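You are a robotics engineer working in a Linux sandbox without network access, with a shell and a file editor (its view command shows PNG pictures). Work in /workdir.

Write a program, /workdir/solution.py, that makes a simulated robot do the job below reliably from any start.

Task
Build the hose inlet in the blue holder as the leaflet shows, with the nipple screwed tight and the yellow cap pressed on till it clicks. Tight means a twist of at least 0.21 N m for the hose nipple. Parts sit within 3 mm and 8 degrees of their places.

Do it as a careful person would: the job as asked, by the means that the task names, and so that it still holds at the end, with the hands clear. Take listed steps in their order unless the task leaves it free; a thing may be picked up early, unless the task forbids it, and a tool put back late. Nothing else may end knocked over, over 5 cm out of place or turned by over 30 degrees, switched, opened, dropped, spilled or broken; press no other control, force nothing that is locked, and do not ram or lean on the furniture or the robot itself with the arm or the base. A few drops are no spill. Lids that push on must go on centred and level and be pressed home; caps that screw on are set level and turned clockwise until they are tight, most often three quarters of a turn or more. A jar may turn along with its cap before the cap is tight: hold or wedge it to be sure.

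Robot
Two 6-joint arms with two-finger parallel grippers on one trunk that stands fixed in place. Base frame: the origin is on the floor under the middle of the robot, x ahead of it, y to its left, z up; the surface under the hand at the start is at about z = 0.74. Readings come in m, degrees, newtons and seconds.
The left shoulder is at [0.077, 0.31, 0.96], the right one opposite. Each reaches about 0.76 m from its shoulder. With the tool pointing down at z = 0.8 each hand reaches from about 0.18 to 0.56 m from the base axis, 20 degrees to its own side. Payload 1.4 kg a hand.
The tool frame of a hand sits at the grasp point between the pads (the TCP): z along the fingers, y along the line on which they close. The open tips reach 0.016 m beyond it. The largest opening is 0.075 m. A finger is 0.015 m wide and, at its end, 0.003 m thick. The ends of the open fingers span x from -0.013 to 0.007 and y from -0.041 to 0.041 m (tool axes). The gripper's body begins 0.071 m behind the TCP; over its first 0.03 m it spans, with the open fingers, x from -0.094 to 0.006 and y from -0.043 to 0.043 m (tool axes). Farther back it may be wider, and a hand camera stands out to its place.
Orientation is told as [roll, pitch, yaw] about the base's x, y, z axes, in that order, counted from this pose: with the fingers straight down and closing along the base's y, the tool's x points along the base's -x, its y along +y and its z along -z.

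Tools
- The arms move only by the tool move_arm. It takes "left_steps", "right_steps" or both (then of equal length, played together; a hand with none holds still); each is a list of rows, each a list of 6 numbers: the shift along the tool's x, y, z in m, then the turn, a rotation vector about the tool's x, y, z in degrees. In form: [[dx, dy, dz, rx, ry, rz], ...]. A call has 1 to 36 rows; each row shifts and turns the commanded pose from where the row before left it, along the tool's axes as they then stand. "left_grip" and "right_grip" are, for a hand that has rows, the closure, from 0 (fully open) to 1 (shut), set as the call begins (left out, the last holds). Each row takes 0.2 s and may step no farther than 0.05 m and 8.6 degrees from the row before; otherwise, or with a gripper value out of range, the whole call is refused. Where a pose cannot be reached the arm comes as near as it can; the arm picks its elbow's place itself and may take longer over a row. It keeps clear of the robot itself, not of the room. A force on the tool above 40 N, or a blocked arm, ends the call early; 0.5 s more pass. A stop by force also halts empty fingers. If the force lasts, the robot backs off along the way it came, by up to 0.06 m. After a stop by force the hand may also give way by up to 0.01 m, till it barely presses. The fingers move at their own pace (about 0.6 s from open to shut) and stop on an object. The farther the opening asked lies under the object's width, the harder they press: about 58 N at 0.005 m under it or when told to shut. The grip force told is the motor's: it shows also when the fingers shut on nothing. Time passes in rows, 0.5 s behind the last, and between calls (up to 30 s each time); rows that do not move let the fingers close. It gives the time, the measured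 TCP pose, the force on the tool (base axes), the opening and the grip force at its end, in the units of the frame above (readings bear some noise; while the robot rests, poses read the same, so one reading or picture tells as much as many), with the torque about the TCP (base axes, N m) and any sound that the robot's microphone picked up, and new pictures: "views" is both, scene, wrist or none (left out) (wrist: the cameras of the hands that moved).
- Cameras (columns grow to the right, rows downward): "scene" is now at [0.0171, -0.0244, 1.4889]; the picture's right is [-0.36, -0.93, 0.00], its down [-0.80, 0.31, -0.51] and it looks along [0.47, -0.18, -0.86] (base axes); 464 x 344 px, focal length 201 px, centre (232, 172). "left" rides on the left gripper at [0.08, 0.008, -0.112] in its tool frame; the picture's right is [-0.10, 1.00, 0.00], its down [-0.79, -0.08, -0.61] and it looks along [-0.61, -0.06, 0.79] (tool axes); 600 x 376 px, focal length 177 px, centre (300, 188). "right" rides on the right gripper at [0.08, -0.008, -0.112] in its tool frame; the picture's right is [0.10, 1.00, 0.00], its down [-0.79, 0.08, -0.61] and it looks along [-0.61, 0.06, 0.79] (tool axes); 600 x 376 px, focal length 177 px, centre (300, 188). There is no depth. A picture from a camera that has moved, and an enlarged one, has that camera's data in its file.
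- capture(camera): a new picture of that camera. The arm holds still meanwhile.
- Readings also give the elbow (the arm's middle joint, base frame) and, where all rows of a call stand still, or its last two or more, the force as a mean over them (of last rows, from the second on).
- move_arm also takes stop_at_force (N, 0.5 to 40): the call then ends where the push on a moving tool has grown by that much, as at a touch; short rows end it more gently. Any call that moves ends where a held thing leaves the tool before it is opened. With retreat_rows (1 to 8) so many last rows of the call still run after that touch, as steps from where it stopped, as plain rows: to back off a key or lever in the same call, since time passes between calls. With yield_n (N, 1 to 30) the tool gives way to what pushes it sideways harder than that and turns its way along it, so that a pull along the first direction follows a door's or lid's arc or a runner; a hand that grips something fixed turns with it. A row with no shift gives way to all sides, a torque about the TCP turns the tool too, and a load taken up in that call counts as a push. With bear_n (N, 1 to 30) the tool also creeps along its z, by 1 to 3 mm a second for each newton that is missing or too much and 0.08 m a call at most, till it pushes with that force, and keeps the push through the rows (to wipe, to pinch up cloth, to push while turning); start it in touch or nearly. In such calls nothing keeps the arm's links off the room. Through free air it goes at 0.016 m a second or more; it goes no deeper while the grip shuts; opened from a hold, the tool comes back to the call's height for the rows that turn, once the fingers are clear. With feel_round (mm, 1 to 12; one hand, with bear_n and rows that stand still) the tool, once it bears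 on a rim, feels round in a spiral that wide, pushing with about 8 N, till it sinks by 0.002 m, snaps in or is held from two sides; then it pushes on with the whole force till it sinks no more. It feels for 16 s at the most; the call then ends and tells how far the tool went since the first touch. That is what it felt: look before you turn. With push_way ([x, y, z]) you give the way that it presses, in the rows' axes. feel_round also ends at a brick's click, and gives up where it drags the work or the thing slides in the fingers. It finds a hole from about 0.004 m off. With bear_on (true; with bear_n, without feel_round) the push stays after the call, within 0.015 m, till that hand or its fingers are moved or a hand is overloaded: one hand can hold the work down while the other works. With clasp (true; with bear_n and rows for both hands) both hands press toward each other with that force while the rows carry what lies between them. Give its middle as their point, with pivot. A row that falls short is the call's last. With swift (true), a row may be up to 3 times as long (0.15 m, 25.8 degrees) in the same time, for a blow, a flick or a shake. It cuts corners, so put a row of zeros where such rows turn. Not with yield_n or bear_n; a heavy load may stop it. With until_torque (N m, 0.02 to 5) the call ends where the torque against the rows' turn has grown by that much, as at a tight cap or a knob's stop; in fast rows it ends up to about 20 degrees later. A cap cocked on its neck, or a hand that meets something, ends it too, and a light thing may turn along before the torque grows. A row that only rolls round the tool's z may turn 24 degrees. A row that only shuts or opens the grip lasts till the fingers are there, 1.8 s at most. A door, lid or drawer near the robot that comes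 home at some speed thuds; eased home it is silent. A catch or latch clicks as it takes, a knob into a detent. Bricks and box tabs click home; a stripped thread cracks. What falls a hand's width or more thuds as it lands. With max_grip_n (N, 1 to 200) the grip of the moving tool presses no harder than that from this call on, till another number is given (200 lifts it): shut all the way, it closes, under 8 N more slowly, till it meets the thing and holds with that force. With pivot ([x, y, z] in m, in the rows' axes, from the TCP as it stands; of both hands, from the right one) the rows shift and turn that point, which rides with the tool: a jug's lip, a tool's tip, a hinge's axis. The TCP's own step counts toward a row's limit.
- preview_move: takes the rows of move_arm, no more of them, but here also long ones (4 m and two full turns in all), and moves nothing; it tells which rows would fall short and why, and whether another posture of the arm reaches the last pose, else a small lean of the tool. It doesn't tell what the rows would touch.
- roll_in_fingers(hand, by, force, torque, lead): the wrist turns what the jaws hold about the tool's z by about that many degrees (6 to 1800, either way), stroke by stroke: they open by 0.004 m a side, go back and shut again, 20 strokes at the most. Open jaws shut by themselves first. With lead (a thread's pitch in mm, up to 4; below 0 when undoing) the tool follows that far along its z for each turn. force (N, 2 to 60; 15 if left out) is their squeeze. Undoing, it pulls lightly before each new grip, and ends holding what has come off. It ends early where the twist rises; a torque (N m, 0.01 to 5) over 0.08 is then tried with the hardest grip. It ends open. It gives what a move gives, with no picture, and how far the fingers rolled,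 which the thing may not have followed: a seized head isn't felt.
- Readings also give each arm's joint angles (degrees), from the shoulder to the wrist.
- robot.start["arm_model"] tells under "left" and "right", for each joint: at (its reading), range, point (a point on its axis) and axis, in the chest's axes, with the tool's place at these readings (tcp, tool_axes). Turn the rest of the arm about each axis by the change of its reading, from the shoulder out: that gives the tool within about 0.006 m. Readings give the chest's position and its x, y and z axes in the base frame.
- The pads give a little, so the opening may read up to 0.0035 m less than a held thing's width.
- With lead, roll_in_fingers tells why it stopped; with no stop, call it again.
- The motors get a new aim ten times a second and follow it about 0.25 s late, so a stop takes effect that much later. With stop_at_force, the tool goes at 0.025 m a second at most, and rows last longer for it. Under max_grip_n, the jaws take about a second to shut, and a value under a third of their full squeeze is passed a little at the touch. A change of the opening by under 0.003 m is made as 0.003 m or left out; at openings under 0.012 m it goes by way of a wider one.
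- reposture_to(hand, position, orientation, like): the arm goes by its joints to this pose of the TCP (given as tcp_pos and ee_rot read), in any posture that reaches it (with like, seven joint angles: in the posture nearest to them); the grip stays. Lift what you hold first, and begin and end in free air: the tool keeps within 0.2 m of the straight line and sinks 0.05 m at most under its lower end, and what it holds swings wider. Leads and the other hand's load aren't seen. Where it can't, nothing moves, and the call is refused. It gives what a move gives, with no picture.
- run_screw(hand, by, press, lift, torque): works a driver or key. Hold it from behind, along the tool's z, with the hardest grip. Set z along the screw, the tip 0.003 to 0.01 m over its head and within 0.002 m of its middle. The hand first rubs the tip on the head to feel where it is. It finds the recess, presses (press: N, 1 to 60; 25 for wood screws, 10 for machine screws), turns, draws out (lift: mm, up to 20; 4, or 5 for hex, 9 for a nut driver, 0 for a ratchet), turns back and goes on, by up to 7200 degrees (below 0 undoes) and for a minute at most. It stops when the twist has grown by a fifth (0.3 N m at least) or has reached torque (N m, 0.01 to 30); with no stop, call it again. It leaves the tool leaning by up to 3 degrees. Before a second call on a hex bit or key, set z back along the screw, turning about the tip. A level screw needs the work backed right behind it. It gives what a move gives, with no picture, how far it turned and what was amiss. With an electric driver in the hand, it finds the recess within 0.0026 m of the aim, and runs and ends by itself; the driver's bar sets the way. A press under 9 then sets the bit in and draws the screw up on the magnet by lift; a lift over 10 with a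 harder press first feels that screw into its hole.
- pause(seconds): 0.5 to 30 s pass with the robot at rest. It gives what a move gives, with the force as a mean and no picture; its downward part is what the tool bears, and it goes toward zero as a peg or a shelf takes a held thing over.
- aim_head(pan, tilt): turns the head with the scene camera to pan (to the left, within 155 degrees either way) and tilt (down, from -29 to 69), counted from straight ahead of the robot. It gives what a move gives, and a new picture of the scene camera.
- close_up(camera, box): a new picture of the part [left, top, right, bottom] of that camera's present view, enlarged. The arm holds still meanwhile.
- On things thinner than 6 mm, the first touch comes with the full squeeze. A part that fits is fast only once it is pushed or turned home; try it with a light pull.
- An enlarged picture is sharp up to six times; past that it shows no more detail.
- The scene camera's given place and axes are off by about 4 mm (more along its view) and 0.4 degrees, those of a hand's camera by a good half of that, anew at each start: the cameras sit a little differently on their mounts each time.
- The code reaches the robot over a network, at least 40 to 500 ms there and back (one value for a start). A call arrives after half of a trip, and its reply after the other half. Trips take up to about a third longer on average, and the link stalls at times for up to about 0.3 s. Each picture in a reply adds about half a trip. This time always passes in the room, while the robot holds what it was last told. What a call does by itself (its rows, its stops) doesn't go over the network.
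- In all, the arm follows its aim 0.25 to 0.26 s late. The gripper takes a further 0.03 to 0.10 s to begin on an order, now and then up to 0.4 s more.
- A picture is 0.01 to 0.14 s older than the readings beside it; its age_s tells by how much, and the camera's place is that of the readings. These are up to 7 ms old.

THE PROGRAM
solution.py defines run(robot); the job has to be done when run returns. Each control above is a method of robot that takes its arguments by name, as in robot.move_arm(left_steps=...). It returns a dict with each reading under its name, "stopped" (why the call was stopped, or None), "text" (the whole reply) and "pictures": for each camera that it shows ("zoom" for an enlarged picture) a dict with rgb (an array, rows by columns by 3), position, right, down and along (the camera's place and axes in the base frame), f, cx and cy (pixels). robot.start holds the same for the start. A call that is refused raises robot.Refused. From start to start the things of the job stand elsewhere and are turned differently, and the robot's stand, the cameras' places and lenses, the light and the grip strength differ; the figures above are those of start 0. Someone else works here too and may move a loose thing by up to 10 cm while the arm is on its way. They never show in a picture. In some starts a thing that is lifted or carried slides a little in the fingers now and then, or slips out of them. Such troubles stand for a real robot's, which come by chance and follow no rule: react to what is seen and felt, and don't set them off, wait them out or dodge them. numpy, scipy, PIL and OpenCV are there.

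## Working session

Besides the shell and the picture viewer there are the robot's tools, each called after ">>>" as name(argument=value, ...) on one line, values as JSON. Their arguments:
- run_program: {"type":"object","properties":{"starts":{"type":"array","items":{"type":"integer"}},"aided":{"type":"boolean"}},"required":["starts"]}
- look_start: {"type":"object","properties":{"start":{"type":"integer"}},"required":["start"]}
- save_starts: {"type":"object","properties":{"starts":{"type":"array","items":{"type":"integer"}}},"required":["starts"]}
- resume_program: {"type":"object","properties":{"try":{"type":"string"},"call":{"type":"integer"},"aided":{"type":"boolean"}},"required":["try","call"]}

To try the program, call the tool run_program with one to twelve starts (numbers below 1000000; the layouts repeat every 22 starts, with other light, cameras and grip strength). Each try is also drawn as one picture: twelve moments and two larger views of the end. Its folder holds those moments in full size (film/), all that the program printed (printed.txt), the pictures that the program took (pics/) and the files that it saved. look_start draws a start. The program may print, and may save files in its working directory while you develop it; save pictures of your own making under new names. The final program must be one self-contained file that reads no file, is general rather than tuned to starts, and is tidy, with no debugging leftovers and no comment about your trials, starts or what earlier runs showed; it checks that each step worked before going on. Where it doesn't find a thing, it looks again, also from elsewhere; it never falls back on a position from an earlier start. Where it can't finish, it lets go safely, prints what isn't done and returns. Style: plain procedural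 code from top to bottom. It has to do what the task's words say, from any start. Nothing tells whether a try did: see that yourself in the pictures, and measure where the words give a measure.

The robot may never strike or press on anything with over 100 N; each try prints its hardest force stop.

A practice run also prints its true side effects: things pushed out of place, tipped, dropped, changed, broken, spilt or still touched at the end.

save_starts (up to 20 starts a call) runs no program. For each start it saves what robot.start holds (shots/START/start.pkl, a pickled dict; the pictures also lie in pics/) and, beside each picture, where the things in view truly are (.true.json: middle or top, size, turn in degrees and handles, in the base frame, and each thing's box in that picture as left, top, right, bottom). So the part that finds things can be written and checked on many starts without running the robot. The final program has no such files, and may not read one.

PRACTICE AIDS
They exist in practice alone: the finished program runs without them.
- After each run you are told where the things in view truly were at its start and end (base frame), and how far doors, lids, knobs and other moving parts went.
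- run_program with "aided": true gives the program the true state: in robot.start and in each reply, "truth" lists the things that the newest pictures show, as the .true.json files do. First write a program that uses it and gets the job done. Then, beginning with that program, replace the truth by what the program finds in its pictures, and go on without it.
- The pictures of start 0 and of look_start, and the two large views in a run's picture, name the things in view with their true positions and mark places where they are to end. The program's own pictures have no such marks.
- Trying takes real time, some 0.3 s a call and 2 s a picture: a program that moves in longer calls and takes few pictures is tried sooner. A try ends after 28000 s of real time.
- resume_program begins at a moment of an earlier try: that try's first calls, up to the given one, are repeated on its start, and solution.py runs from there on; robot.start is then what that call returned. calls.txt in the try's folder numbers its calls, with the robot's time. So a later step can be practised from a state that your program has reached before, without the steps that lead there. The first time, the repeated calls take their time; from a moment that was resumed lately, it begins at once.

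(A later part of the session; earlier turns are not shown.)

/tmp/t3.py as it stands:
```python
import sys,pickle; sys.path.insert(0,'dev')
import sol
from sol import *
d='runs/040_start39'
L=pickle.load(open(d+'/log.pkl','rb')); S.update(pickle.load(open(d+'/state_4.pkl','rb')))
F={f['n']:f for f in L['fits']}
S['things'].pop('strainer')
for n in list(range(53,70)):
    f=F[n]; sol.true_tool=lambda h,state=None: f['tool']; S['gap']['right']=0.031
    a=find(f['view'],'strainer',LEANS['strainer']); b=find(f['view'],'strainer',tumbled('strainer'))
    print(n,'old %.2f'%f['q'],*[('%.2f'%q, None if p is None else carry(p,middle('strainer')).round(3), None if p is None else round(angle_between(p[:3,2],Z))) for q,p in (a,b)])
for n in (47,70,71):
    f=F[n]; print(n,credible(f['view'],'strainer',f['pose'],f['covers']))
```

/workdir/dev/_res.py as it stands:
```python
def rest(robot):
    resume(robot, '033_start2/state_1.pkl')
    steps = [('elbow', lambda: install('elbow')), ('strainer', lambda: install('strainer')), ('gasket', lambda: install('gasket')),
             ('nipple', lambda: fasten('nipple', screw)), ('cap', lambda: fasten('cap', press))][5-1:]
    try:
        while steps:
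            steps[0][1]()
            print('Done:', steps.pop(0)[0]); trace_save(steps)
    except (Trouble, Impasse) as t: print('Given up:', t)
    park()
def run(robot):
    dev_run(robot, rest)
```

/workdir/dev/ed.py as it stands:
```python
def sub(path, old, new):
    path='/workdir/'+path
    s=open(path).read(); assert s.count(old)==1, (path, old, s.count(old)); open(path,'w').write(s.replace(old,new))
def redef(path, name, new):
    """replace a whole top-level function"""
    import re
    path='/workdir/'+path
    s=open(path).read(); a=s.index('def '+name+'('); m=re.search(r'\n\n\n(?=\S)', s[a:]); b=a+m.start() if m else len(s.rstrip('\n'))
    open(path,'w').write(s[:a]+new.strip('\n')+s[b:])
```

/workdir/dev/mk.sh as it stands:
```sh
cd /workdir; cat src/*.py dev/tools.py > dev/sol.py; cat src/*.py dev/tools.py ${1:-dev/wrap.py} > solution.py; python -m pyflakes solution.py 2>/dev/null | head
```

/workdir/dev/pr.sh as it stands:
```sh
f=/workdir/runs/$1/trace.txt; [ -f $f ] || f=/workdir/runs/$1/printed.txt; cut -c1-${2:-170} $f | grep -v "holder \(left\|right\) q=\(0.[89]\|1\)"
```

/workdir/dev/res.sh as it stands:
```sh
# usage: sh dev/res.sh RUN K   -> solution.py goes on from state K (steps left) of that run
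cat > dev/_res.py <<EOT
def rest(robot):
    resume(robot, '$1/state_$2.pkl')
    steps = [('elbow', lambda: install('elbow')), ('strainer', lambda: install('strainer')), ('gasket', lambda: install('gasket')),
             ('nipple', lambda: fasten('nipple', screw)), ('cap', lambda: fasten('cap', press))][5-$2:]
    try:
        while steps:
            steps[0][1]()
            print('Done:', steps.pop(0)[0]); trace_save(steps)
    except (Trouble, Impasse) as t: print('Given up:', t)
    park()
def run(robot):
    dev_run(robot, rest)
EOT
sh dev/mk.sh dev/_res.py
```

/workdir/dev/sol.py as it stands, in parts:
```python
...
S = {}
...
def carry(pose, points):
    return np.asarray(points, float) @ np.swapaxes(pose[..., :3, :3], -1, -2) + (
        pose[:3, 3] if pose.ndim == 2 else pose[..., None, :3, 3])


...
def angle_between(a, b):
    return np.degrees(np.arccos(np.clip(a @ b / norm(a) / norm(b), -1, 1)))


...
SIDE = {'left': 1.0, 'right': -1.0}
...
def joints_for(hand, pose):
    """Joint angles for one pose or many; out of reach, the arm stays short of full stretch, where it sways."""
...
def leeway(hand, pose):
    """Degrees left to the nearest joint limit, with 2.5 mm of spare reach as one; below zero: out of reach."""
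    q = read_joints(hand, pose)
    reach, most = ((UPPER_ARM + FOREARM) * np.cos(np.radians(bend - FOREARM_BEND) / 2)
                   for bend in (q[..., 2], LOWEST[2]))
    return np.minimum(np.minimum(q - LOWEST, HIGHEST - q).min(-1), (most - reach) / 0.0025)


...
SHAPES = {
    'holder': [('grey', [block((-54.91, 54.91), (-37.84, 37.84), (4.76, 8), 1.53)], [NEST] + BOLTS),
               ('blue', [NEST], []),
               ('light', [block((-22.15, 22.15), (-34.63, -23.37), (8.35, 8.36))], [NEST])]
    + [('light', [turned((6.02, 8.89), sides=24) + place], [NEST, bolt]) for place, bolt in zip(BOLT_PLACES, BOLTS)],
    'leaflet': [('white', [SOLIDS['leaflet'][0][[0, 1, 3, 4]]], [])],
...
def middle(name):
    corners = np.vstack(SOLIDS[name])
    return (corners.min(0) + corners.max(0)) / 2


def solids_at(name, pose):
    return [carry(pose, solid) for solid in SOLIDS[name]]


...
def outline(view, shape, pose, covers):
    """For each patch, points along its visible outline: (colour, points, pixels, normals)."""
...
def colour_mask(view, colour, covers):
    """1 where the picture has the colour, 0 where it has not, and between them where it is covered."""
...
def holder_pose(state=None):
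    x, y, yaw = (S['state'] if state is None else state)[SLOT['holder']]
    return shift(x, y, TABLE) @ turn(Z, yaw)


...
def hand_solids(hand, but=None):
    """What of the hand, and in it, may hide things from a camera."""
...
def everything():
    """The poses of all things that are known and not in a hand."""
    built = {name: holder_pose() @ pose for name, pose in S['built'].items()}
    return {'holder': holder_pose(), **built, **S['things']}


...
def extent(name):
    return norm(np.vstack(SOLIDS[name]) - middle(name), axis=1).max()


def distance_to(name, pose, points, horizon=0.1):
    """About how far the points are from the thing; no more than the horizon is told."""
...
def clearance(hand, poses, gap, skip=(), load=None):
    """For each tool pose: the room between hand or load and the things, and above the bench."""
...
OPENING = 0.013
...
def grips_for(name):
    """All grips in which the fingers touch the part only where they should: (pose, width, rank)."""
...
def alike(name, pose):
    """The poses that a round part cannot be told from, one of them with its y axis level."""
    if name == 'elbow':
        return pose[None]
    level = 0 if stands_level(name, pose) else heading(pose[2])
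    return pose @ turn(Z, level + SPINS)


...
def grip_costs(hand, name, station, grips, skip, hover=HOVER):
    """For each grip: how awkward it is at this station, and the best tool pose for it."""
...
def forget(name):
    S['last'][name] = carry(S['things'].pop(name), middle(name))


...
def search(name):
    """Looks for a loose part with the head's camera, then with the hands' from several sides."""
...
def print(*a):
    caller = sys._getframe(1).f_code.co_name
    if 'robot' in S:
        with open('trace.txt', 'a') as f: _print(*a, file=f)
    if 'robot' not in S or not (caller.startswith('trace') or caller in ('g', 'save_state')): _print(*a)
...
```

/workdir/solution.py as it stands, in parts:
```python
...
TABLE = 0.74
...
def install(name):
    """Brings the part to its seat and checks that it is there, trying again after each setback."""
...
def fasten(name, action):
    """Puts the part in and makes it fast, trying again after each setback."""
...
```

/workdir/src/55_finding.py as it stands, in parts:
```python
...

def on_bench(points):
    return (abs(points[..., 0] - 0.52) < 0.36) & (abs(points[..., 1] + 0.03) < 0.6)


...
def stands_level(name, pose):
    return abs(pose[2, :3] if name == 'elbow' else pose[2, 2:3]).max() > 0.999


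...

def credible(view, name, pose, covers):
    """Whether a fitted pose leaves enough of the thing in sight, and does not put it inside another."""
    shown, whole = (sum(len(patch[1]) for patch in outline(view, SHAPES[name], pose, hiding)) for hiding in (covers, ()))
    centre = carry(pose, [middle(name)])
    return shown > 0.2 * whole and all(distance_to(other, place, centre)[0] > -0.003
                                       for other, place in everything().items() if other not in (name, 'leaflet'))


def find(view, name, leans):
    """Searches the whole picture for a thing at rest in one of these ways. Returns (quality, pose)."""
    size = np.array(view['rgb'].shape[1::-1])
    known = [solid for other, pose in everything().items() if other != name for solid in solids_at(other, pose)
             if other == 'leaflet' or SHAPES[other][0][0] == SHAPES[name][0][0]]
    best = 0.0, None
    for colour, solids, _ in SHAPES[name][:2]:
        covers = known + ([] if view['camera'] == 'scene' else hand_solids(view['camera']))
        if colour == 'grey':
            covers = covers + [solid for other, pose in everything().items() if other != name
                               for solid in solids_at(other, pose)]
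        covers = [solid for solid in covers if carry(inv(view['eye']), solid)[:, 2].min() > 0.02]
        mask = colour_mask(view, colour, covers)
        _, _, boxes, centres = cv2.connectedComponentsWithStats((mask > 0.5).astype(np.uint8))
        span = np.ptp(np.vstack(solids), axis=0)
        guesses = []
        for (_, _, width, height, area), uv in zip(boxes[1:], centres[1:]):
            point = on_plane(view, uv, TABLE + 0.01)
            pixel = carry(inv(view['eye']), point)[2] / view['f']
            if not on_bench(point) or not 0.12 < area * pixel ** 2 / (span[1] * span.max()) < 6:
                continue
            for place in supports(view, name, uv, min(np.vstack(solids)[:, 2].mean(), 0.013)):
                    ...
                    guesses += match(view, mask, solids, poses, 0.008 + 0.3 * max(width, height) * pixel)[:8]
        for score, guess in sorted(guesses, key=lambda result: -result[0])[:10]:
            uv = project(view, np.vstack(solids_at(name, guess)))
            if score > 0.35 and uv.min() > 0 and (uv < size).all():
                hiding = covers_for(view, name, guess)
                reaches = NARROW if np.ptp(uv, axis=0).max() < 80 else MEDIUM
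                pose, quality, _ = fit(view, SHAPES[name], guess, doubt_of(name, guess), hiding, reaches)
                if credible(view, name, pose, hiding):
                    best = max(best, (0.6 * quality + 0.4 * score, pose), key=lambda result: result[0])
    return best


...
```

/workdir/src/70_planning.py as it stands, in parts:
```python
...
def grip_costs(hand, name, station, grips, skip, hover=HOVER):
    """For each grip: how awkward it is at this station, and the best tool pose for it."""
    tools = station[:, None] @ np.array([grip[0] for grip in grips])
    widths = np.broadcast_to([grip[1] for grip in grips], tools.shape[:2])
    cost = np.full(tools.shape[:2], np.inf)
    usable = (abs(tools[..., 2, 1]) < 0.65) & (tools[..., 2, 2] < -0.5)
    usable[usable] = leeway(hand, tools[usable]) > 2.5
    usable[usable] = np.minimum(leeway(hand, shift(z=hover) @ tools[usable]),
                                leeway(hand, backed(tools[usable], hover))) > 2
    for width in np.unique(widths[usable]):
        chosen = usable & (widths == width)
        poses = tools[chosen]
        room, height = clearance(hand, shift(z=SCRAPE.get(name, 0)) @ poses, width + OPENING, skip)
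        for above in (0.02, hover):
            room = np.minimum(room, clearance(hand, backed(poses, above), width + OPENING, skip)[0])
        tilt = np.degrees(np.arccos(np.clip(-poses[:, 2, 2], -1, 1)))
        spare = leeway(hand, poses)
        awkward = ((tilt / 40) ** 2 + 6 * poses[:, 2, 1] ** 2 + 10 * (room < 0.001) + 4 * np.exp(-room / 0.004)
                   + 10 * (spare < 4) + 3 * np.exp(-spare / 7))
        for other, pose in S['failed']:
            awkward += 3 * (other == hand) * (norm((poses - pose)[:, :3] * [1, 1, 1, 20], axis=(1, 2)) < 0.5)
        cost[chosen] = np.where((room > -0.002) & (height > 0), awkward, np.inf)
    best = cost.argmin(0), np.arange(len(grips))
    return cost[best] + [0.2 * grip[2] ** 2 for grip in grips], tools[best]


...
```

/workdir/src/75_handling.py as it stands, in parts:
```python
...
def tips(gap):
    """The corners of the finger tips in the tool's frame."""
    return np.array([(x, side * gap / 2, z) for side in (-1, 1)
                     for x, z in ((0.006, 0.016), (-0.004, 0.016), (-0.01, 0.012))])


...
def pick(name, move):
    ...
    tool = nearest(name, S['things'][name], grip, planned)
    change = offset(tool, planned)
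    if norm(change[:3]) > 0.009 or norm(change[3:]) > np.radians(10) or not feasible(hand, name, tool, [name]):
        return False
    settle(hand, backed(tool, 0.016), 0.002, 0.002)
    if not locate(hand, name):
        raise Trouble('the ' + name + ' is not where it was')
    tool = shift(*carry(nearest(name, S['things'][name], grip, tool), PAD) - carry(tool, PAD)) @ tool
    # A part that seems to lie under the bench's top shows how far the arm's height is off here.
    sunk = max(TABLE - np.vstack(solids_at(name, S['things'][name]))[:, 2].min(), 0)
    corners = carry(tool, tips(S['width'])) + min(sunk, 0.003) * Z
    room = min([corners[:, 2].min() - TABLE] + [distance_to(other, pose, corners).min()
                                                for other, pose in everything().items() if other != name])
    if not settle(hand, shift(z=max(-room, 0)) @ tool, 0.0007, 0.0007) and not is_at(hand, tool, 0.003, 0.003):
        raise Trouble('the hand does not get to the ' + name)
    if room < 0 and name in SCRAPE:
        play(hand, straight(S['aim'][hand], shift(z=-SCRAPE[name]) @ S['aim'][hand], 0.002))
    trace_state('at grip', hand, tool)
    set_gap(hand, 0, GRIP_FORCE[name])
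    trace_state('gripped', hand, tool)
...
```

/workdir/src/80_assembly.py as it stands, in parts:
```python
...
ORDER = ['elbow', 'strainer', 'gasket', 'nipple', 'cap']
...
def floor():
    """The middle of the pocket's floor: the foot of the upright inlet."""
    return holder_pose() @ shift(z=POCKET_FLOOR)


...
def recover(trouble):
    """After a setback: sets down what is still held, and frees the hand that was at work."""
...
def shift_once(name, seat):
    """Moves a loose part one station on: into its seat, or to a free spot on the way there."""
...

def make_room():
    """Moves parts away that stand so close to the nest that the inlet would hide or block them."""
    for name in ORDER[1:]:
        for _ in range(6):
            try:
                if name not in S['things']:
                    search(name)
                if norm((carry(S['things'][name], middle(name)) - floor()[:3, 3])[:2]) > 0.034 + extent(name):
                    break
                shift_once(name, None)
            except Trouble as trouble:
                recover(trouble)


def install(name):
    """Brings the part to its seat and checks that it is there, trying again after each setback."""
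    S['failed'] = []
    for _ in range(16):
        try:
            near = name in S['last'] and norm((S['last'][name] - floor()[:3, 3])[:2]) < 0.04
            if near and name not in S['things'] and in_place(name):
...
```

View /tmp/m.png

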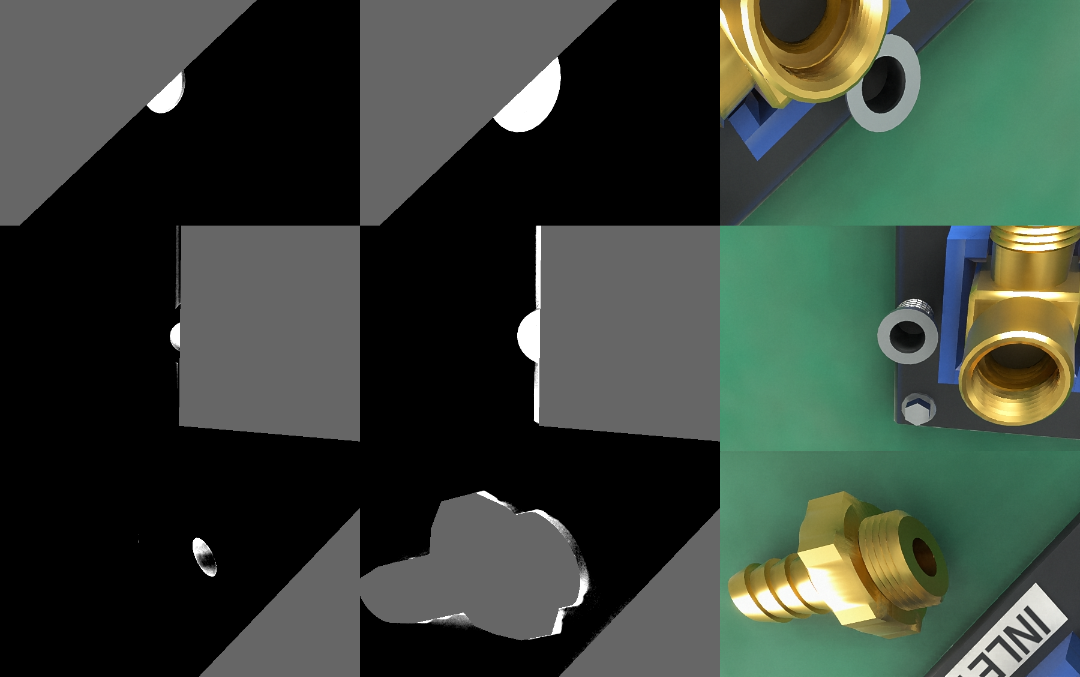

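```bash
cd /workdir && python - <<'E'
import sys; sys.path.insert(0,'dev')
from ed import *
sub('src/55_finding.py',"""    known = [solid for other, pose in everything().items() if other != name for solid in solids_at(other, pose)
             if other == 'leaflet' or SHAPES[other][0][0] == SHAPES[name][0][0]]
    best = 0.0, None
    for colour, solids, _ in SHAPES[name][:2]:
        covers = known + ([] if view['camera'] == 'scene' else hand_solids(view['camera']))
        if colour == 'grey':
            covers = covers + [solid for other, pose in everything().items() if other != name
                               for solid in solids_at(other, pose)]
        covers = [solid for solid in covers if carry(inv(view['eye']), solid)[:, 2].min() > 0.02]
        mask = colour_mask(view, colour, covers)
""","""    best = 0.0, None
    for colour, solids, _ in SHAPES[name][:2]:
        covers = [solid for other, pose in everything().items() if other != name for solid in solids_at(other, pose)
                  if other == 'leaflet' or colour == 'grey' or other in MISTAKEN_FOR.get(colour, ())]
        covers += [] if view['camera'] == 'scene' else hand_solids(view['camera'])
        covers = [solid for solid in covers if carry(inv(view['eye']), solid)[:, 2].min() > 0.02]
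        mask = colour_mask(view, colour, covers)
""")
sub('src/55_finding.py',"def on_bench(points):","""# The things that are left out when a picture is searched for a colour, since they show it too.
MISTAKEN_FOR = {'yellow': ('elbow', 'nipple', 'cap'), 'dark': ('elbow', 'nipple', 'cap')}


def on_bench(points):""")
E
sh dev/mk.sh; cat >> /tmp/t3.py <<'E'
for n in (47,48,70,71,75,76,77,78,79,80,81,82,83,84):
    f=F.get(n)
    if f and 'strainer' in f['what'] and 'held' not in f['what']: print(n,f['what'],round(f['q'],2),[sum(len(p[1]) for p in outline(f['view'],SHAPES['strainer'],f['pose'],h)) for h in (f['covers'],())])
E
python /tmp/t3.py
```

```text
53 old 0.54 ('0.92', array([ 0.535, -0.138,  0.751]), 0) ('0.95', array([ 0.532, -0.139,  0.756]), 3)
54 old 0.48 ('0.95', array([ 0.533, -0.139,  0.755]), 0) ('0.94', array([ 0.533, -0.139,  0.755]), 1)
55 old 0.51 ('0.97', array([ 0.534, -0.138,  0.752]), 0) ('0.99', array([ 0.534, -0.138,  0.753]), 1)
56 old 0.45 ('0.99', array([ 0.533, -0.138,  0.756]), 0) ('0.99', array([ 0.533, -0.138,  0.756]), 1)
57 old 0.00 ('0.53', array([ 0.468, -0.123,  0.755]), 87) ('0.78', array([ 0.467, -0.122,  0.757]), 93)
58 old 0.00 ('0.31', array([ 0.529, -0.099,  0.747]), 75) ('0.00', None, None)
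59 old 0.46 ('0.98', array([ 0.532, -0.13 ,  0.758]), 61) ('0.96', array([ 0.533, -0.138,  0.757]), 2)
60 old 0.00 ('0.97', array([ 0.534, -0.137,  0.758]), 0) ('0.98', array([ 0.534, -0.135,  0.753]), 6)
61 old 0.57 ('0.96', array([ 0.534, -0.139,  0.756]), 0) ('0.97', array([ 0.534, -0.135,  0.75 ]), 9)
62 old 0.47 ('0.96', array([ 0.534, -0.139,  0.757]), 0) ('0.95', array([ 0.534, -0.139,  0.757]), 0)
63 old 0.65 ('0.56', array([0.561, 0.108, 0.747]), 78) ('0.63', array([0.56 , 0.106, 0.749]), 91)
64 old 0.58 ('0.48', array([0.562, 0.102, 0.747]), 79) ('0.57', array([0.562, 0.097, 0.759]), 86)
65 old 0.50 ('0.98', array([ 0.534, -0.141,  0.752]), 0) ('0.99', array([ 0.534, -0.14 ,  0.753]), 4)
66 old 0.42 ('0.98', array([ 0.533, -0.139,  0.756]), 0) ('0.98', array([ 0.533, -0.139,  0.756]), 1)
67 old 0.31 ('0.97', array([ 0.534, -0.141,  0.751]), 0) ('0.99', array([ 0.535, -0.141,  0.751]), 6)
68 old 0.83 ('0.96', array([ 0.536, -0.139,  0.75 ]), 0) ('0.98', array([ 0.536, -0.139,  0.75 ]), 6)
69 old 0.63 ('0.00', None, None) ('0.00', None, None)
47 True
70 True
71 True
47 strainer 0.66 [61, 243]
48 strainer 0.52 [54, 251]
70 strainer 0.86 [40, 108]
71 strainer 0.98 [26, 109]
78 sought strainer 0.53 [67, 67]
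79 sought strainer 0.49 [286, 286]
80 sought strainer 0.19 [99, 99]
81 sought strainer 0.0 [0, 0]
82 sought strainer 0.0 [0, 0]
83 sought strainer 0.0 [0, 0]
84 sought strainer 0.69 [102, 102]
```

```bash
cd /workdir && python - <<'E'
import sys; sys.path.insert(0,'dev')
from ed import *
redef('src/55_finding.py','credible','''
def credible(view, name, pose, covers):
    """Whether a fitted pose leaves enough of the thing in sight, and keeps it out of the holder's walls."""
    shown, whole = (sum(len(patch[1]) for patch in outline(view, SHAPES[name], pose, hiding))
                    for hiding in (covers, ()))
    return shown > 0.3 * whole and distance_to('holder', holder_pose(), np.vstack(solids_at(name, pose))).min() > -0.0035
''')
sub('src/55_finding.py',"""                    best = max(best, (0.6 * quality + 0.4 * score, pose), key=lambda result: result[0])
""","""                    # A ring looks alike from two leans, of which the level one is likelier.
                    quality = 0.6 * quality + 0.4 * score + 0.03 * stands_level(name, guess)
                    best = max(best, (quality, pose), key=lambda result: result[0])
""")
E
sh dev/mk.sh; python /tmp/t3.py | head -20; ls dev/mosaic | head -3; cat dev/vis.py | head -40
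```

```text
53 old 0.54 ('0.93', array([ 0.533, -0.139,  0.755]), 0) ('0.95', array([ 0.532, -0.139,  0.756]), 3)
54 old 0.48 ('0.98', array([ 0.533, -0.139,  0.755]), 0) ('0.94', array([ 0.533, -0.139,  0.755]), 1)
55 old 0.51 ('1.00', array([ 0.534, -0.138,  0.752]), 0) ('0.99', array([ 0.534, -0.138,  0.753]), 1)
56 old 0.45 ('1.02', array([ 0.533, -0.138,  0.756]), 0) ('0.99', array([ 0.533, -0.138,  0.756]), 1)
57 old 0.00 ('0.53', array([ 0.468, -0.123,  0.755]), 87) ('0.78', array([ 0.467, -0.122,  0.757]), 93)
58 old 0.00 ('0.00', None, None) ('0.00', None, None)
59 old 0.46 ('0.98', array([ 0.532, -0.13 ,  0.758]), 61) ('0.96', array([ 0.533, -0.138,  0.757]), 2)
60 old 0.00 ('1.00', array([ 0.534, -0.137,  0.758]), 0) ('0.98', array([ 0.534, -0.135,  0.753]), 6)
61 old 0.57 ('0.99', array([ 0.534, -0.139,  0.756]), 0) ('0.97', array([ 0.533, -0.139,  0.757]), 4)
62 old 0.47 ('0.99', array([ 0.534, -0.139,  0.757]), 0) ('0.95', array([ 0.534, -0.139,  0.757]), 0)
63 old 0.65 ('0.56', array([0.561, 0.108, 0.747]), 78) ('0.63', array([0.56 , 0.106, 0.749]), 91)
64 old 0.58 ('0.48', array([0.562, 0.102, 0.747]), 79) ('0.57', array([0.562, 0.097, 0.759]), 86)
65 old 0.50 ('1.01', array([ 0.534, -0.141,  0.752]), 0) ('0.99', array([ 0.534, -0.14 ,  0.753]), 4)
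66 old 0.42 ('1.01', array([ 0.533, -0.139,  0.756]), 0) ('0.98', array([ 0.533, -0.139,  0.756]), 1)
67 old 0.31 ('0.97', array([ 0.533, -0.139,  0.756]), 0) ('0.99', array([ 0.534, -0.141,  0.752]), 1)
68 old 0.83 ('0.96', array([ 0.533, -0.137,  0.756]), 0) ('0.98', array([ 0.533, -0.137,  0.756]), 2)
69 old 0.63 ('0.00', None, None) ('0.00', None, None)
47 False
70 True
71 False
0.pkl
1.pkl
10.pkl
import cv2
def frame(p=(0,0,0),R=np.eye(3)):
    T=np.eye(4); T[:3,:3]=R; T[:3,3]=p
    return T
inv=np.linalg.inv
def carry(T,P): return np.asarray(P,float)@T[:3,:3].T+T[:3,3]
def eye_of(pic):
    R=Rot.from_matrix(np.array([pic['right'],pic['down'],pic['along']]).T).as_matrix()
    return frame(pic['position'],R)
def pixels(pic,P):
    return np.array([pic['cx'],pic['cy']])+pic['f']*P[...,:2]/np.maximum(P[...,2:],1e-3)
def turned(*profile,n=48,phase=0.0):
    a=np.radians(phase+np.arange(n)*360/n)
    return np.vstack([np.c_[r*np.cos(a),r*np.sin(a),np.full(n,z)] for r,z in profile])/1000
def block(x,y,z,bevel=0.0):
    lo,hi=np.array([x,y,z],float).T
    S=np.array([[i,j,k] for i in(-1,1) for j in(-1,1) for k in(-1,1)])
    return np.vstack([(lo+hi)/2+S*((hi-lo)/2-bevel*(1-e)) for e in np.eye(3)])/1000
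def hull(uv):
    k=cv2.convexHull(uv.astype(np.float32),returnPoints=False).ravel()
    e=np.roll(uv[k],-1,0)-uv[k]; L=np.maximum(np.hypot(*e.T),1e-9)
    n=np.c_[e[:,1],-e[:,0]]/L[:,None]
    return k,L,n
def outside(uv,P):
    k,L,n=hull(uv)
    good=L>0.05
    if not good.any(): return np.full(len(P),1e3)
    return (P@n[good].T-(uv[k]*n).sum(1)[good]).max(1)
def tone(kind,rgb):
    r,g,b=np.moveaxis(np.log(np.maximum(rgb,0)+10.0),-1,0)
    if kind=='yellow': return np.clip(r-b,-0.3,0.7)
    if kind=='blue': return np.clip(b-(r+g)/2,0.15,0.8)*1.5
    if kind=='red': return np.clip(r-g,0,0.8)
    if kind=='plate': return -np.clip(g-r,0.0,0.5)*1.5
    if kind=='light': return (r+g+b)/3*0.7
    if kind=='dark': return -(r+g+b)/3*0.7
    if kind=='finger': return -np.clip(g-r,0.1,0.5)-g*0.5
def outline(pic,T,shape,covers,gap=4.0):
    """shape: list of (kind, solids, front solids)."""
    out=[]
```

```bash
cd /workdir && cat dev/fake.py; cat dev/see.py | head -50
```

```text
import sys; sys.path.insert(0,'dev')
from sol import *
import sol
class Fake:
    def __init__(s,n):
        s.D=pickle.load(open(f'dev/mosaic/{n}.pkl','rb')); s.start=s.D['start']; s.n=0
    def aim_head(s,**k): return s.D['reply']
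    def close_up(s,camera,box):
        s.n+=1
        p=s.D['pic']; x0,y0,x1,y1=box; k=min(464/(x1-x0),344/(y1-y0))
        crop=s.D['M'][6*y0:6*y1,6*x0:6*x1]
        rgb=cv2.resize(crop,None,fx=k/6,fy=k/6,interpolation=cv2.INTER_AREA)
        return {'pictures':{'zoom':dict(p,rgb=rgb,f=p['f']*k,cx=(p['cx']-x0)*k,cy=(p['cy']-y0)*k)}}
NAMES={'board':'inlet parts board','elbow':'inlet elbow','nipple':'hose nipple','cap':'dust cap','gasket':'fibre gasket','strainer':'mesh strainer'}
def setup(n):
    r=Fake(n); S.clear(); S.update(robot=r,held={},things={},built={},failed=[],lens=dict(r.start['pictures'])); start_calibration(r.start)
    return r
if __name__=='__main__':
    import os; os.makedirs('/tmp/fk',exist_ok=True)
    out={}
    for n in map(int,sys.argv[1:]) if len(sys.argv)>1 else range(20):
        r=setup(n); Q={}
        def tr(what,view,shape,pose,covers,q,change=None):
            Q[what]=q; img=view['rgb'].copy()
            for _,_,pl,_ in outline(view,shape,pose,covers):
                for u,v in pl: img[int(v),int(u)]=(255,0,255)
            cv2.imwrite(f'/tmp/fk/{n}_{what}.png',img[...,::-1])
        sol.trace=tr
        t=time.process_time(); find_fixtures(); survey(['board'],0.55); survey(list(NAMES)[1:])
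        line=f"{n:2d} pics {r.n} cpu {time.process_time()-t:.1f} leaf {Q['leaflet']:.2f} H {Q['holder']:.2f} {S['state'][:3].round(3)}"
        for k,v in NAMES.items():
            if k not in S['things']: line+=f' | {k} MISSING'; continue
            P=S['things'][k]; e=norm(carry(P,middle(k))-r.D['truth'][v]['centre'])*1000 if v in r.D['truth'] else -1
            line+=f" | {k[:3]} {Q.get(k,0):.2f} {e:.0f}mm {angle_between(P[:3,2],Z):.0f}"
        print(line); out[n]=dict(things=dict(S['things']),state=S['state'].copy())
    if len(out)==20: pickle.dump(out,open('dev/layouts.pkl','wb'))
def see_nipple(hand):
    last=holder_pose()@S['built']['nipple']
    view=look(hand,carry(last,[0,0,0.026]),0.08); covers=covers_for(view,'nipple',last)
    up=shift(*mouth()[:2,3],last[2,3])
    q,pose=best_fit(view,'nipple',[up@turn(Z,y) for y in range(0,60,10)],0,lambda s:doubt_about(s,(0.6,0.6,1.5),(1.5,1.5,8)),covers)
    trace('nipple',view,SHAPES['nipple'],pose,covers,q)
    rel=inv(mouth())@pose
    print('   NIPPLE',(rel[:3,3]*1000).round(2),'tilt',(rel[:2,2]*57.3).round(1),'yaw',round(heading(rel[:3,0])%60,1))
    if q>0.5: S['built']['nipple']=inv(holder_pose())@pose
    return rel[2,3]
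```

```bash
cd /workdir && sed -i 's/^    if len(out)==20.*$//' dev/fake.py && (OMP_NUM_THREADS=1 python dev/fake.py 0 1 2 3 4 5 6 7 8 9 > /tmp/a.txt 2>&1 & OMP_NUM_THREADS=1 python dev/fake.py 10 11 12 13 14 15 16 17 18 19 > /tmp/b.txt 2>&1; wait); cat /tmp/a.txt /tmp/b.txt | sed 's/leaf.*\]//' | cut -c1-190
```

```text
 0 pics 6 cpu 1.6  | boa 0.91 9mm 0 | elb 0.91 9mm 0 | nip 0.78 8mm 89 | cap 1.01 8mm 0 | gas 0.85 7mm 0 | str 0.97 9mm 0
 1 pics 6 cpu 1.2  | boa 0.93 4mm 0 | elb 0.89 3mm 0 | nip 0.87 4mm 90 | cap 1.02 2mm 0 | gas 0.88 3mm 0 | str 0.99 3mm 0
 2 pics 8 cpu 2.1  | boa 0.92 4mm 0 | elb 0.92 3mm 0 | nip 0.83 3mm 90 | cap 1.01 3mm 0 | gas 0.88 2mm 0 | str 1.00 4mm 0
 3 pics 7 cpu 2.5  | boa 0.91 12mm 0 | elb 0.95 9mm 0 | nip 0.93 11mm 88 | cap 1.02 10mm 0 | gas 0.88 8mm 0 | str 0.99 10mm 0
 4 pics 10 cpu 1.8  | boa 0.94 7mm 0 | elb 0.93 6mm 0 | nip 0.91 6mm 89 | cap 1.02 6mm 0 | gas 0.88 6mm 0 | str 0.97 5mm 0
 5 pics 8 cpu 1.7  | boa 0.93 11mm 0 | elb 0.96 7mm 0 | nip 0.86 8mm 89 | cap 1.02 7mm 0 | gas 0.90 8mm 0 | str 0.97 7mm 0
 6 pics 9 cpu 1.7  | boa 0.83 6mm 0 | elb 0.95 8mm 0 | nip 0.72 22mm 0 | cap 1.01 6mm 0 | gas 0.86 6mm 0 | str 0.98 7mm 0
 7 pics 8 cpu 1.2  | boa 0.83 10mm 0 | elb 0.89 8mm 0 | nip 0.77 10mm 87 | cap 1.02 8mm 0 | gas 0.87 8mm 0 | str 0.96 7mm 0
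 8 pics 5 cpu 1.6  | boa 0.82 6mm 0 | elb 0.89 4mm 0 | nip 0.87 3mm 89 | cap 1.02 2mm 0 | gas 0.86 2mm 0 | str 0.96 2mm 0
 9 pics 9 cpu 2.2  | boa 0.95 11mm 0 | elb 0.91 10mm 0 | nip 0.83 12mm 89 | cap 1.02 11mm 0 | gas 0.89 12mm 0 | str 0.93 14mm 0
10 pics 7 cpu 1.7  | boa 0.96 14mm 0 | elb 0.88 12mm 0 | nip 0.75 13mm 90 | cap 1.01 13mm 0 | gas 0.86 11mm 0 | str 0.96 10mm 0
11 pics 7 cpu 1.4  | boa 0.94 5mm 0 | elb 0.94 2mm 0 | nip 0.89 2mm 88 | cap 1.02 4mm 0 | gas 0.86 2mm 0 | str 0.99 4mm 0
12 pics 7 cpu 2.2  | boa 0.90 14mm 0 | elb 0.94 12mm 0 | nip 0.81 14mm 89 | cap 1.02 13mm 0 | gas 0.88 12mm 0 | str 0.94 14mm 0
13 pics 6 cpu 1.3  | boa 0.93 4mm 0 | elb 0.94 3mm 0 | nip 0.84 4mm 103 | cap 1.02 4mm 0 | gas 0.89 2mm 0 | str 0.98 3mm 0
14 pics 11 cpu 1.7  | boa 0.76 9mm 0 | elb 0.98 6mm 0 | nip 0.91 7mm 105 | cap 1.02 7mm 0 | gas 0.89 6mm 0 | str 0.97 7mm 0
15 pics 9 cpu 2.1  | boa 0.94 5mm 0 | elb 0.89 2mm 0 | nip 0.85 4mm 90 | cap 1.02 2mm 0 | gas 0.87 2mm 0 | str 0.98 4mm 0
16 pics 7 cpu 2.5  | boa 0.94 3mm 0 | elb 0.93 0mm 0 | nip 0.84 1mm 90 | cap 1.01 3mm 0 | gas 0.86 2mm 0 | str 0.98 2mm 0
17 pics 9 cpu 1.9  | boa 0.91 3mm 0 | elb 0.92 2mm 0 | nip 0.82 2mm 92 | cap 1.02 3mm 0 | gas 0.88 1mm 0 | str 0.73 18mm 74
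18 pics 9 cpu 1.6  | boa 0.93 10mm 0 | elb 0.91 9mm 0 | nip 0.88 10mm 88 | cap 1.02 7mm 0 | gas 0.88 11mm 0 | str 0.95 8mm 0
19 pics 13 cpu 1.8  | boa 0.91 -1mm 0 | elb 0.94 16mm 0 | nip 0.87 11mm 90 | cap 1.02 13mm 0 | gas 0.88 11mm 0 | str 0.98 12mm 0
```

```bash
cd /workdir && python - <<'E'
import sys; sys.path.insert(0,'dev')
from ed import *
sub('src/55_finding.py',"0.03 * stands_level(name, guess)","0.03 * (colour == 'dark' and guess[2, 2] > 0.999)")
sub('src/55_finding.py',"# A ring looks alike from two leans, of which the level one is likelier.","# The strainer's mouth looks alike in two leans, of which the upright one is likelier.")
redef('src/80_assembly.py','make_room','''
def make_room():
    """Moves parts away that stand so close to the nest that the inlet would hide or block them."""
    def room(name):
        return norm((carry(S['things'][name], middle(name)) - floor()[:3, 3])[:2]) - extent(name)

    for name in ORDER[1:]:
        # What the head's camera has seen beside the holder is checked from close by.
        if name in S['things'] and room(name) < 0.05:
            forget(name)
        for _ in range(6):
            try:
                if name not in S['things']:
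                    search(name)
                if room(name) > 0.034:
                    break
                shift_once(name, None)
            except Trouble as trouble:
                recover(trouble)
''')
E
sh dev/mk.sh; python dev/fake.py 6 17 | sed 's/leaf.*\]//' | cut -c1-190; L=1 python dev/plantest.py 8 nipple
```

```text
 6 pics 9 cpu 1.9  | boa 0.80 6mm 0 | elb 0.92 8mm 0 | nip 0.89 6mm 90 | cap 0.98 6mm 0 | gas 0.83 6mm 0 | str 0.95 7mm 0
17 pics 9 cpu 2.0  | boa 0.88 3mm 0 | elb 0.89 2mm 0 | nip 0.82 2mm 92 | cap 0.99 3mm 0 | gas 0.85 1mm 0 | str 0.73 18mm 74
nipple 1 costs [9.2, 11.3, 6.3, 6.0, 7.5, 6.9, 6.2, 10.7] cpu max 11.4
```

```bash
cd /workdir && grep STATE runs/040_start40/trace.txt; sh dev/res.sh 040_start40 2
```

```text
STATE 4 call 94
STATE 3 call 311
STATE 2 call 352
```

>>> resume_program(try="040_start40", call=352)

```text
start 40: the program ran to its end; ended at 1014 s after 384 calls; force stops 0; side effects: none; picture: runs/043_start40/film.png
truly, at the start (base frame, m): inlet elbow middle [0.446, -0.076, 0.761], turned 88.0 degrees; mesh strainer middle [0.503, -0.164, 0.747], turned -69.0 degrees; fibre gasket middle [0.449, 0.07, 0.761], turned -81.0 degrees; hose nipple middle [0.675, -0.01, 0.753], turned 2.0 degrees; dust cap middle [0.546, -0.341, 0.75], turned -118.0 degrees; inlet parts board middle [0.449, 0.07, 0.751], turned -81.0 degrees
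truly, at the end (base frame, m): inlet elbow middle [0.55, -0.113, 0.781], turned -92.0 degrees; mesh strainer middle [0.551, -0.101, 0.783], turned -4.0 degrees; fibre gasket middle [0.551, -0.101, 0.792], turned -100.0 degrees; hose nipple middle [0.55, -0.1, 0.819], turned 23.0 degrees; dust cap middle [0.55, -0.1, 0.838], turned -84.0 degrees
Trying again: there is no way to take the nipple
Trying again: the hand does not get to the nipple
Trying again: there is no way to take the nipple
The nipple is tightened to about 0.40 N m.
Done: nipple
Done: cap
cpu 61.5
```

```bash
cd /workdir && sh dev/pr.sh 043_start40 170 | grep -v " tw \| pr \|inlet \|holder" | head -50
```

```text
Trying again: there is no way to take the nipple
  [1] c4 board scene q=0.88 
  [2] c5 cap scene q=0.98 
  [3] c7 nipple scene q=0.75 
  [4] c10 sought nipple right q=0.90 
  [5] c11 sought nipple right q=0.78 
  plan nipple cost 21.0 st 2/77 rank 1 slant -45 from [ 0.673 -0.032  0.761] tilt 51 to [ 0.362 -0.186  0.79 ] tilt 45
  [6] c14 nipple right q=1.00 [ 1.  -0.1 -0.5  1.9 -0.6  0.8]
  [7] c18 nipple right q=0.96 [ 0.2 -1.7 -0.4 -0.1  0.  -0.2]
Trying again: the hand does not get to the nipple
Trying again: there is no way to take the nipple
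  [8] c34 board scene q=0.89 
  [9] c35 cap scene q=0.99 
  [10] c37 nipple scene q=0.77 
  [11] c40 sought nipple right q=0.90 
  [12] c41 sought nipple right q=0.79 
  plan nipple cost 23.8 st 2/77 rank 0 slant -45 from [ 0.672 -0.024  0.761] tilt 51 to [ 0.362 -0.186  0.783] tilt 45
  [13] c44 nipple right q=1.00 [ 1.1 -0.4 -0.7  1.8 -0.5  0.7]
  [14] c47 nipple right q=0.95 [ 0.5 -1.9 -0.1 -0.1 -0.  -0.2]
  c53 at grip: off [ 0.5  1.2  3.   0.3 -0.1  0.1] lead [ -1.   -6.4 -14.2  -1.4   0.8  -0.7] F [-2.7, -0.6, 1.8] M [0.0, 0.06, -0.01] gap 0.0257 grip 0.1
  c54 gripped: off [ 2.4  0.4 -0.1 -0.1 -0.5  0. ] lead [ -2.9  -5.6 -11.2  -1.1   1.2  -0.7] F [-2.0, -1.0, 1.7] M [0.08, -0.01, 0.05] gap 0.0116 grip 35.5
  [15] c58 held nipple right q=0.71 [ 2.2  0.1  1.8  0.8  4.2 -0.9]
  [16] c61 held nipple right q=0.79 [ 1.6  0.   1.5 -1.9  8.1  2.9]
  c66 down: off [ 0.   0.3 -0.2  0.2 -0.1  0.1] lead [-0.2  0.9 -2.1  0.1  0.2 -0.1] F [-0.3, 0.4, 1.5] M [-0.06, -0.03, 0.02] gap 0.0116 grip 35.5
  [17] c72 nipple right q=0.88 [ 1.5 -4.9 -2.3 -0.1 -0.1  1.8]
  plan nipple cost 1.3 st 1/2 rank 0 slant 20 from [ 0.358 -0.181  0.782] tilt 20 to [ 0.546 -0.101  0.843] tilt 20
  [18] c75 nipple right q=0.93 [ 2.   0.2  1.6  0.   0.6 -0. ]
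  [19] c77 nipple right q=0.89 [-0.2 -0.4 -0.   0.   0.7 -0.3]
  c84 at grip: off [ 0.6 -0.1  0.1 -0.  -0.3 -0. ] lead [ 1.1  0.4  1.8  0.2 -0.3 -0.1] F [0.6, -0.4, -1.4] M [0.02, 0.0, 0.0] gap 0.0257 grip 0.1
  c85 gripped: off [ 0.8 -0.5  0.2  0.  -0.3  0. ] lead [ 0.9  0.8  1.7  0.1 -0.2 -0.2] F [-0.3, 0.5, -0.1] M [-0.05, 0.03, -0.02] gap 0.0119 grip 32.9
  [20] c89 held nipple right q=0.97 [ 0.1 -0.4 -0.2  0.1  0.7 -0.2]
  [21] c91 held nipple right q=0.98 [-0.4  0.4  0.1 -0.4 -0.6 -0.4]
  [23] c93 held nipple right q=0.98 [-0.  -0.  -0.1  0.   0.2  0.1]
  [26] c98 held nipple right q=0.81 [ 0.2  1.1  0.1 -1.  -0.2 -0.6]
  c99 line_up 0.0090: off [ 0.6 -0.2  0.2  0.8  0.2  0.1] lead [ 1.5  0.1  0.3  0.2 -0.2  0.2] F [-7.4, -3.0, -0.9] M [-0.03, -0.06, 0.01] gap 0.0119 grip 32.5
  [29] c105 held nipple right q=0.98 [-0.2 -1.   0.1  1.  -0.3  1.1]
  c106 line_up 0.0030: off [-0.1 -2.5 -0.1 -0.5 -0.2 -0. ] lead [ 2.4  1.3 -0.2  0.2 -0.6  0.1] F [-1.5, -0.5, -0.8] M [0.01, -0.01, 0.0] gap 0.0119 grip 32.6
  [32] c111 held nipple right q=0.98 [ 0.1 -0.  -0.  -0.1  0.2 -0.3]
  c112 line_up 0.0030: off [ 0.8 -0.6 -1.5 -0.1 -0.1 -0.1] lead [ 1.5  1.9  1.1  0.3 -0.2  0. ] F [-0.4, 0.3, 0.5] M [-0.02, -0.02, 0.02] gap 0.0119 grip 32.6
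  c113 depth 0.001: off [-0.5  0.2 -0.4  0.1  0.1 -0. ] lead [ 2.3  1.3  1.9  0.2 -0.3  0. ] F [-1.1, -0.1, -1.4] M [-0.02, -0.04, 0.0] gap 0.0119 grip 32.5
  c116 depth 0.005: off [ 0.5  0.7 -3.4  0.2 -0.2 -0. ] lead [ 1.   0.4 -1.6 -0.2 -0.   0.1] F [1.7, 0.7, 0.5] M [-0.02, 0.06, 0.01] gap 0.0119 grip 32.9
  [36] c125 fitted nipple right q=0.92 [ 0.  -0.2 39.7 -0.6  0.2 44.2]
c125 NOTE nipple seated leans False
c125 NOTE inlet_grip right tilt 25.0 sweep 120
  [40] c132 fitted nipple right q=0.91 [-0.2 -0.2 39.5 -0.2 -0.5 45.4]
c132 NOTE depth 0.0025 behind None
  [42] c145 fitted nipple right q=0.91 [ 0.1  0.3 39.4 -0.2 -0.2 64.8]
c145 NOTE depth 0.0026 behind -0.6078
  [44] c156 fitted nipple right q=0.91 [ 0.1  0.  38.7 -0.3 -0.1 86. ]
c156 NOTE depth 0.0033 behind 1.1931
```

```bash
cd /workdir && cat > /tmp/t5.py <<'E'
import sys,pickle; sys.path.insert(0,'dev')
from sol import *
d='runs/040_start40'
L=pickle.load(open(d+'/log.pkl','rb')); S.update(pickle.load(open(d+'/state_2.pkl','rb')))
F={f['n']:f for f in L['fits']}
now=F[139]['pose']; S['things']['nipple']=now
name='nipple'; grips=[g for g in grips_for(name) if g[2]==4]; st=alike(name,now); print(len(grips))
for hand in SIDE:
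  for g in grips:
    for t in st@g[0]:
        if t[2,2]<-0.5 and leeway(hand,t)>0.8:
            r,h=clearance(hand,t[None],g[1]+OPENING,[name])
            print(hand,'tilt %.0f lee %.1f room %.1f h %.1f'%(angle_between(t[:3,2],-Z),leeway(hand,t),r[0]*1e3,h[0]*1e3),t[:3,0].round(2),joints_for(hand,t).round())
print(grip_costs('right',name,st,grips,[name])[0],grip_costs('left',name,st,grips,[name])[0])
E
python /tmp/t5.py
```

```text
2
[inf inf] [inf inf]
```

```bash
cd /workdir && sed -i 's/and leeway(hand,t)>0.8:/and hand=="right":/' /tmp/t5.py && python /tmp/t5.py; python - <<'E'
import pickle
s=pickle.load(open('/workdir/shots/18/start.pkl','rb'))
for j in s['arm_model']['right']['joints'] if isinstance(s['arm_model']['right'],dict) and 'joints' in s['arm_model']['right'] else [s['arm_model']['right']]: print(str(j)[:200])
E
```

```text
2
right tilt 45 lee -44.5 room -87.1 h 6.0 [ 0.71  0.01 -0.71] [  23.   81.   32.  110.   76. -164.]
right tilt 30 lee -40.3 room -56.4 h 6.8 [ 0.87  0.02 -0.5 ] [  24.   78.   32.   98.   80. -160.]
right tilt 15 lee -37.0 room -19.0 h 8.1 [ 0.97  0.03 -0.26] [  25.   77.   32.   85.   85. -157.]
right tilt 1 lee -34.7 room 21.9 h 9.9 [ 1.    0.03 -0.  ] [  27.   77.   32.   71.   91. -155.]
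right tilt 15 lee -33.9 room 14.2 h 9.4 [0.97 0.04 0.26] [  29.   78.   32.   57.   98. -154.]
right tilt 30 lee -34.9 room 0.4 h 9.2 [0.87 0.04 0.5 ] [  31.   82.   32.   40.  105. -155.]
right tilt 45 lee -38.2 room -13.6 h -7.1 [0.71 0.04 0.71] [  32.   75.   58.    6.  111. -158.]
right tilt 45 lee -18.2 room -108.8 h -7.1 [-0.71 -0.01  0.71] [ 21.  85.  32. 107.  77.  14.]
right tilt 30 lee -6.6 room -104.7 h 9.2 [-0.87 -0.02  0.5 ] [22. 82. 32. 95. 81. 18.]
right tilt 15 lee 0.0 room -54.0 h 9.4 [-0.97 -0.03  0.26] [23. 79. 32. 83. 85. 21.]
right tilt 1 lee 0.0 room 0.9 h 9.9 [-1.   -0.03  0.  ] [24. 77. 32. 71. 91. 22.]
right tilt 15 lee 0.0 room 35.0 h 8.1 [-0.97 -0.04 -0.26] [26. 77. 32. 58. 97. 23.]
right tilt 30 lee 0.0 room 35.0 h 6.8 [-0.87 -0.04 -0.5 ] [ 27.  78.  32.  43. 103.  22.]
right tilt 45 lee 0.0 room 7.4 h 6.0 [-0.71 -0.04 -0.71] [ 29.  81.  32.  26. 110.  19.]
[inf inf] [inf inf]
{'at': [17.47, 15.36, 0.0, 90.36, 74.31, 89.72, 17.47], 'range': [[-148.0, 173.0], [-88.0, 118.0], [0.0, 0.0], [2.0, 175.0], [-88.0, 88.0], [2.0, 178.0], [-118.0, 118.0]], 'point': [[0.06, -0.3, -0.04
```

```bash
cd /workdir && python - <<'E'
import sys; sys.path.insert(0,'dev')
from ed import *
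sub('src/70_planning.py',"""        awkward = ((tilt / 40) ** 2 + 6 * poses[:, 2, 1] ** 2 + 10 * (room < 0.001) + 4 * np.exp(-room / 0.004)
                   + 10 * (spare < 4) + 3 * np.exp(-spare / 7))
""","""        awkward = ((tilt / 40) ** 2 + 6 * poses[:, 2, 1] ** 2 + 4 * np.exp(-room / 0.004) + 3 * np.exp(-spare / 7)
                   + 10 * (room < 0.001) + 10 * (spare < 4) + 10 * (height < 0))
""")
sub('src/70_planning.py',"(room > -0.002) & (height > 0)","np.minimum(room, height) > -0.002")
sub('src/75_handling.py',"""    # A part that seems to lie under the bench's top shows how far the arm's height is off here.
    sunk = max(TABLE - np.vstack(solids_at(name, S['things'][name]))[:, 2].min(), 0)
    corners = carry(tool, tips(S['width'])) + min(sunk, 0.003) * Z
""","""    # A part that seems to lie a little over or under the bench's top shows how far the arm's height is off here.
    above = np.vstack(solids_at(name, S['things'][name]))[:, 2].min() - TABLE
    corners = carry(tool, np.r_[tips(S['width']), tips(S['width'] + OPENING)])
    corners -= Z * max(above, -0.003) * (above < 0.004)
""")
E
sh dev/res.sh 040_start40 2; cat > /tmp/edit.py <<'E'
s=open('/workdir/solution.py').read()
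s=s.replace("('nipple', lambda: fasten('nipple', screw)), ('cap', lambda: fasten('cap', press))][5-2:]","('nipple', lambda: install('nipple'))][5-2:]")
open('/workdir/solution.py','w').write(s)
E
python /tmp/edit.py
```

```text
(no output)
```

>>> resume_program(try="040_start40", call=352)

```text
start 40: the program ran to its end; ended at 615 s after 88 calls; force stops 0; side effects: none; picture: runs/044_start40/film.png
truly, at the start (base frame, m): inlet elbow middle [0.446, -0.076, 0.761], turned 88.0 degrees; mesh strainer middle [0.503, -0.164, 0.747], turned -69.0 degrees; fibre gasket middle [0.449, 0.07, 0.761], turned -81.0 degrees; hose nipple middle [0.675, -0.01, 0.753], turned 2.0 degrees; dust cap middle [0.546, -0.341, 0.75], turned -118.0 degrees; inlet parts board middle [0.449, 0.07, 0.751], turned -81.0 degrees
truly, at the end (base frame, m): inlet elbow middle [0.55, -0.113, 0.781], turned -90.0 degrees; mesh strainer middle [0.551, -0.101, 0.783], turned 1.0 degrees; fibre gasket middle [0.55, -0.1, 0.792], turned -92.0 degrees; hose nipple middle [0.55, -0.101, 0.826], turned 104.0 degrees; dust cap middle [0.546, -0.341, 0.75], turned -118.0 degrees
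Done: nipple
cpu 15.0
```

```bash
cd /workdir && sh dev/pr.sh 044_start40 170 | grep -v " tw \| pr \|inlet \|holder" | head -20
```

```text
  plan nipple cost 21.8 st 2/77 rank 2 slant -40 from [ 0.674 -0.034  0.759] tilt 56 to [ 0.362 -0.187  0.79 ] tilt 40
  [1] c3 nipple right q=0.99 [-1.3  1.2  0.7  1.5 -0.7  2.5]
  [2] c5 nipple right q=0.93 [ 0.1  0.2  0.7  0.1 -0.4 -0.5]
  c19 at grip: off [0.5 0.  1.  0.5 0.2 0.2] lead [ -5.4  -3.4 -12.7  -0.9   1.5  -0.4] F [-5.8, -1.7, 1.0] M [0.04, -0.06, -0.01] gap 0.0257 grip 0.1
  c20 gripped: off [-0.1 -0.2 -0.8  0.2  0.3  0.2] lead [ -4.8  -3.2 -10.9  -0.6   1.4  -0.4] F [-1.1, 0.3, 1.7] M [0.02, 0.04, -0.03] gap 0.0117 grip 33.0
  [3] c24 held nipple right q=0.69 [ 0.2  0.2  0.2 -0.6  0.4  0.5]
  [4] c27 held nipple right q=0.90 [-0.6  0.1  0.7  0.   0.9 -0.2]
  c30 down: off [-0.7  0.3 -1.  -0.   0.1 -0. ] lead [ 0.4  2.   1.6  0.8  0.1 -0.1] F [-0.3, 0.5, -0.8] M [-0.03, -0.04, 0.01] gap 0.0116 grip 33.5
  [5] c36 nipple right q=0.90 [-0.2 -0.4 -2.1  0.   0.   0. ]
  plan nipple cost 1.3 st 1/2 rank 0 slant 20 from [ 0.36  -0.185  0.782] tilt 20 to [ 0.547 -0.102  0.843] tilt 20
  [6] c39 nipple right q=0.88 [ 3.2  1.   0.9 -0.4  0.1  0.3]
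  [7] c42 nipple right q=0.87 [ 0.  -1.5  0.1 -0.2  0.1 -1.1]
  c47 at grip: off [-0.   0.1  0.1 -0.2  0.3 -0.1] lead [ 0.5 -0.8 -0.2 -0.1 -0.2 -0.2] F [-0.7, -0.3, -0.8] M [0.0, -0.01, -0.02] gap 0.0257 grip 0.1
  c48 gripped: off [-0.  -0.1  0.  -0.2  0.3 -0. ] lead [ 0.5 -0.6 -0.1 -0.1 -0.2 -0.2] F [-0.3, 0.5, -0.7] M [-0.04, -0.01, 0.04] gap 0.0121 grip 33.1
  [8] c52 held nipple right q=0.92 [-0.4 -0.1 -0.1 -0.   0.3  0.2]
  [9] c54 held nipple right q=0.95 [-0.   0.3  0.1 -0.2 -0.2  0.2]
  [11] c56 held nipple right q=0.92 [-0.   0.1  0.1 -0.2 -0.1 -0.2]
  [14] c61 held nipple right q=0.87 [ 0.1 -0.  -0.1  0.1  0.4  0. ]
  c62 line_up 0.0090: off [ 0.4  0.2  0.2 -0.3  0.4 -0.1] lead [ 2.6  2.   0.1 -0.  -0.5 -0.1] F [0.1, 0.0, -1.4] M [0.02, 0.04, -0.01] gap 0.0121 grip 32.6
  [17] c68 held nipple right q=0.86 [ 0.1 -0.   0.   0.   0.1  0. ]
```

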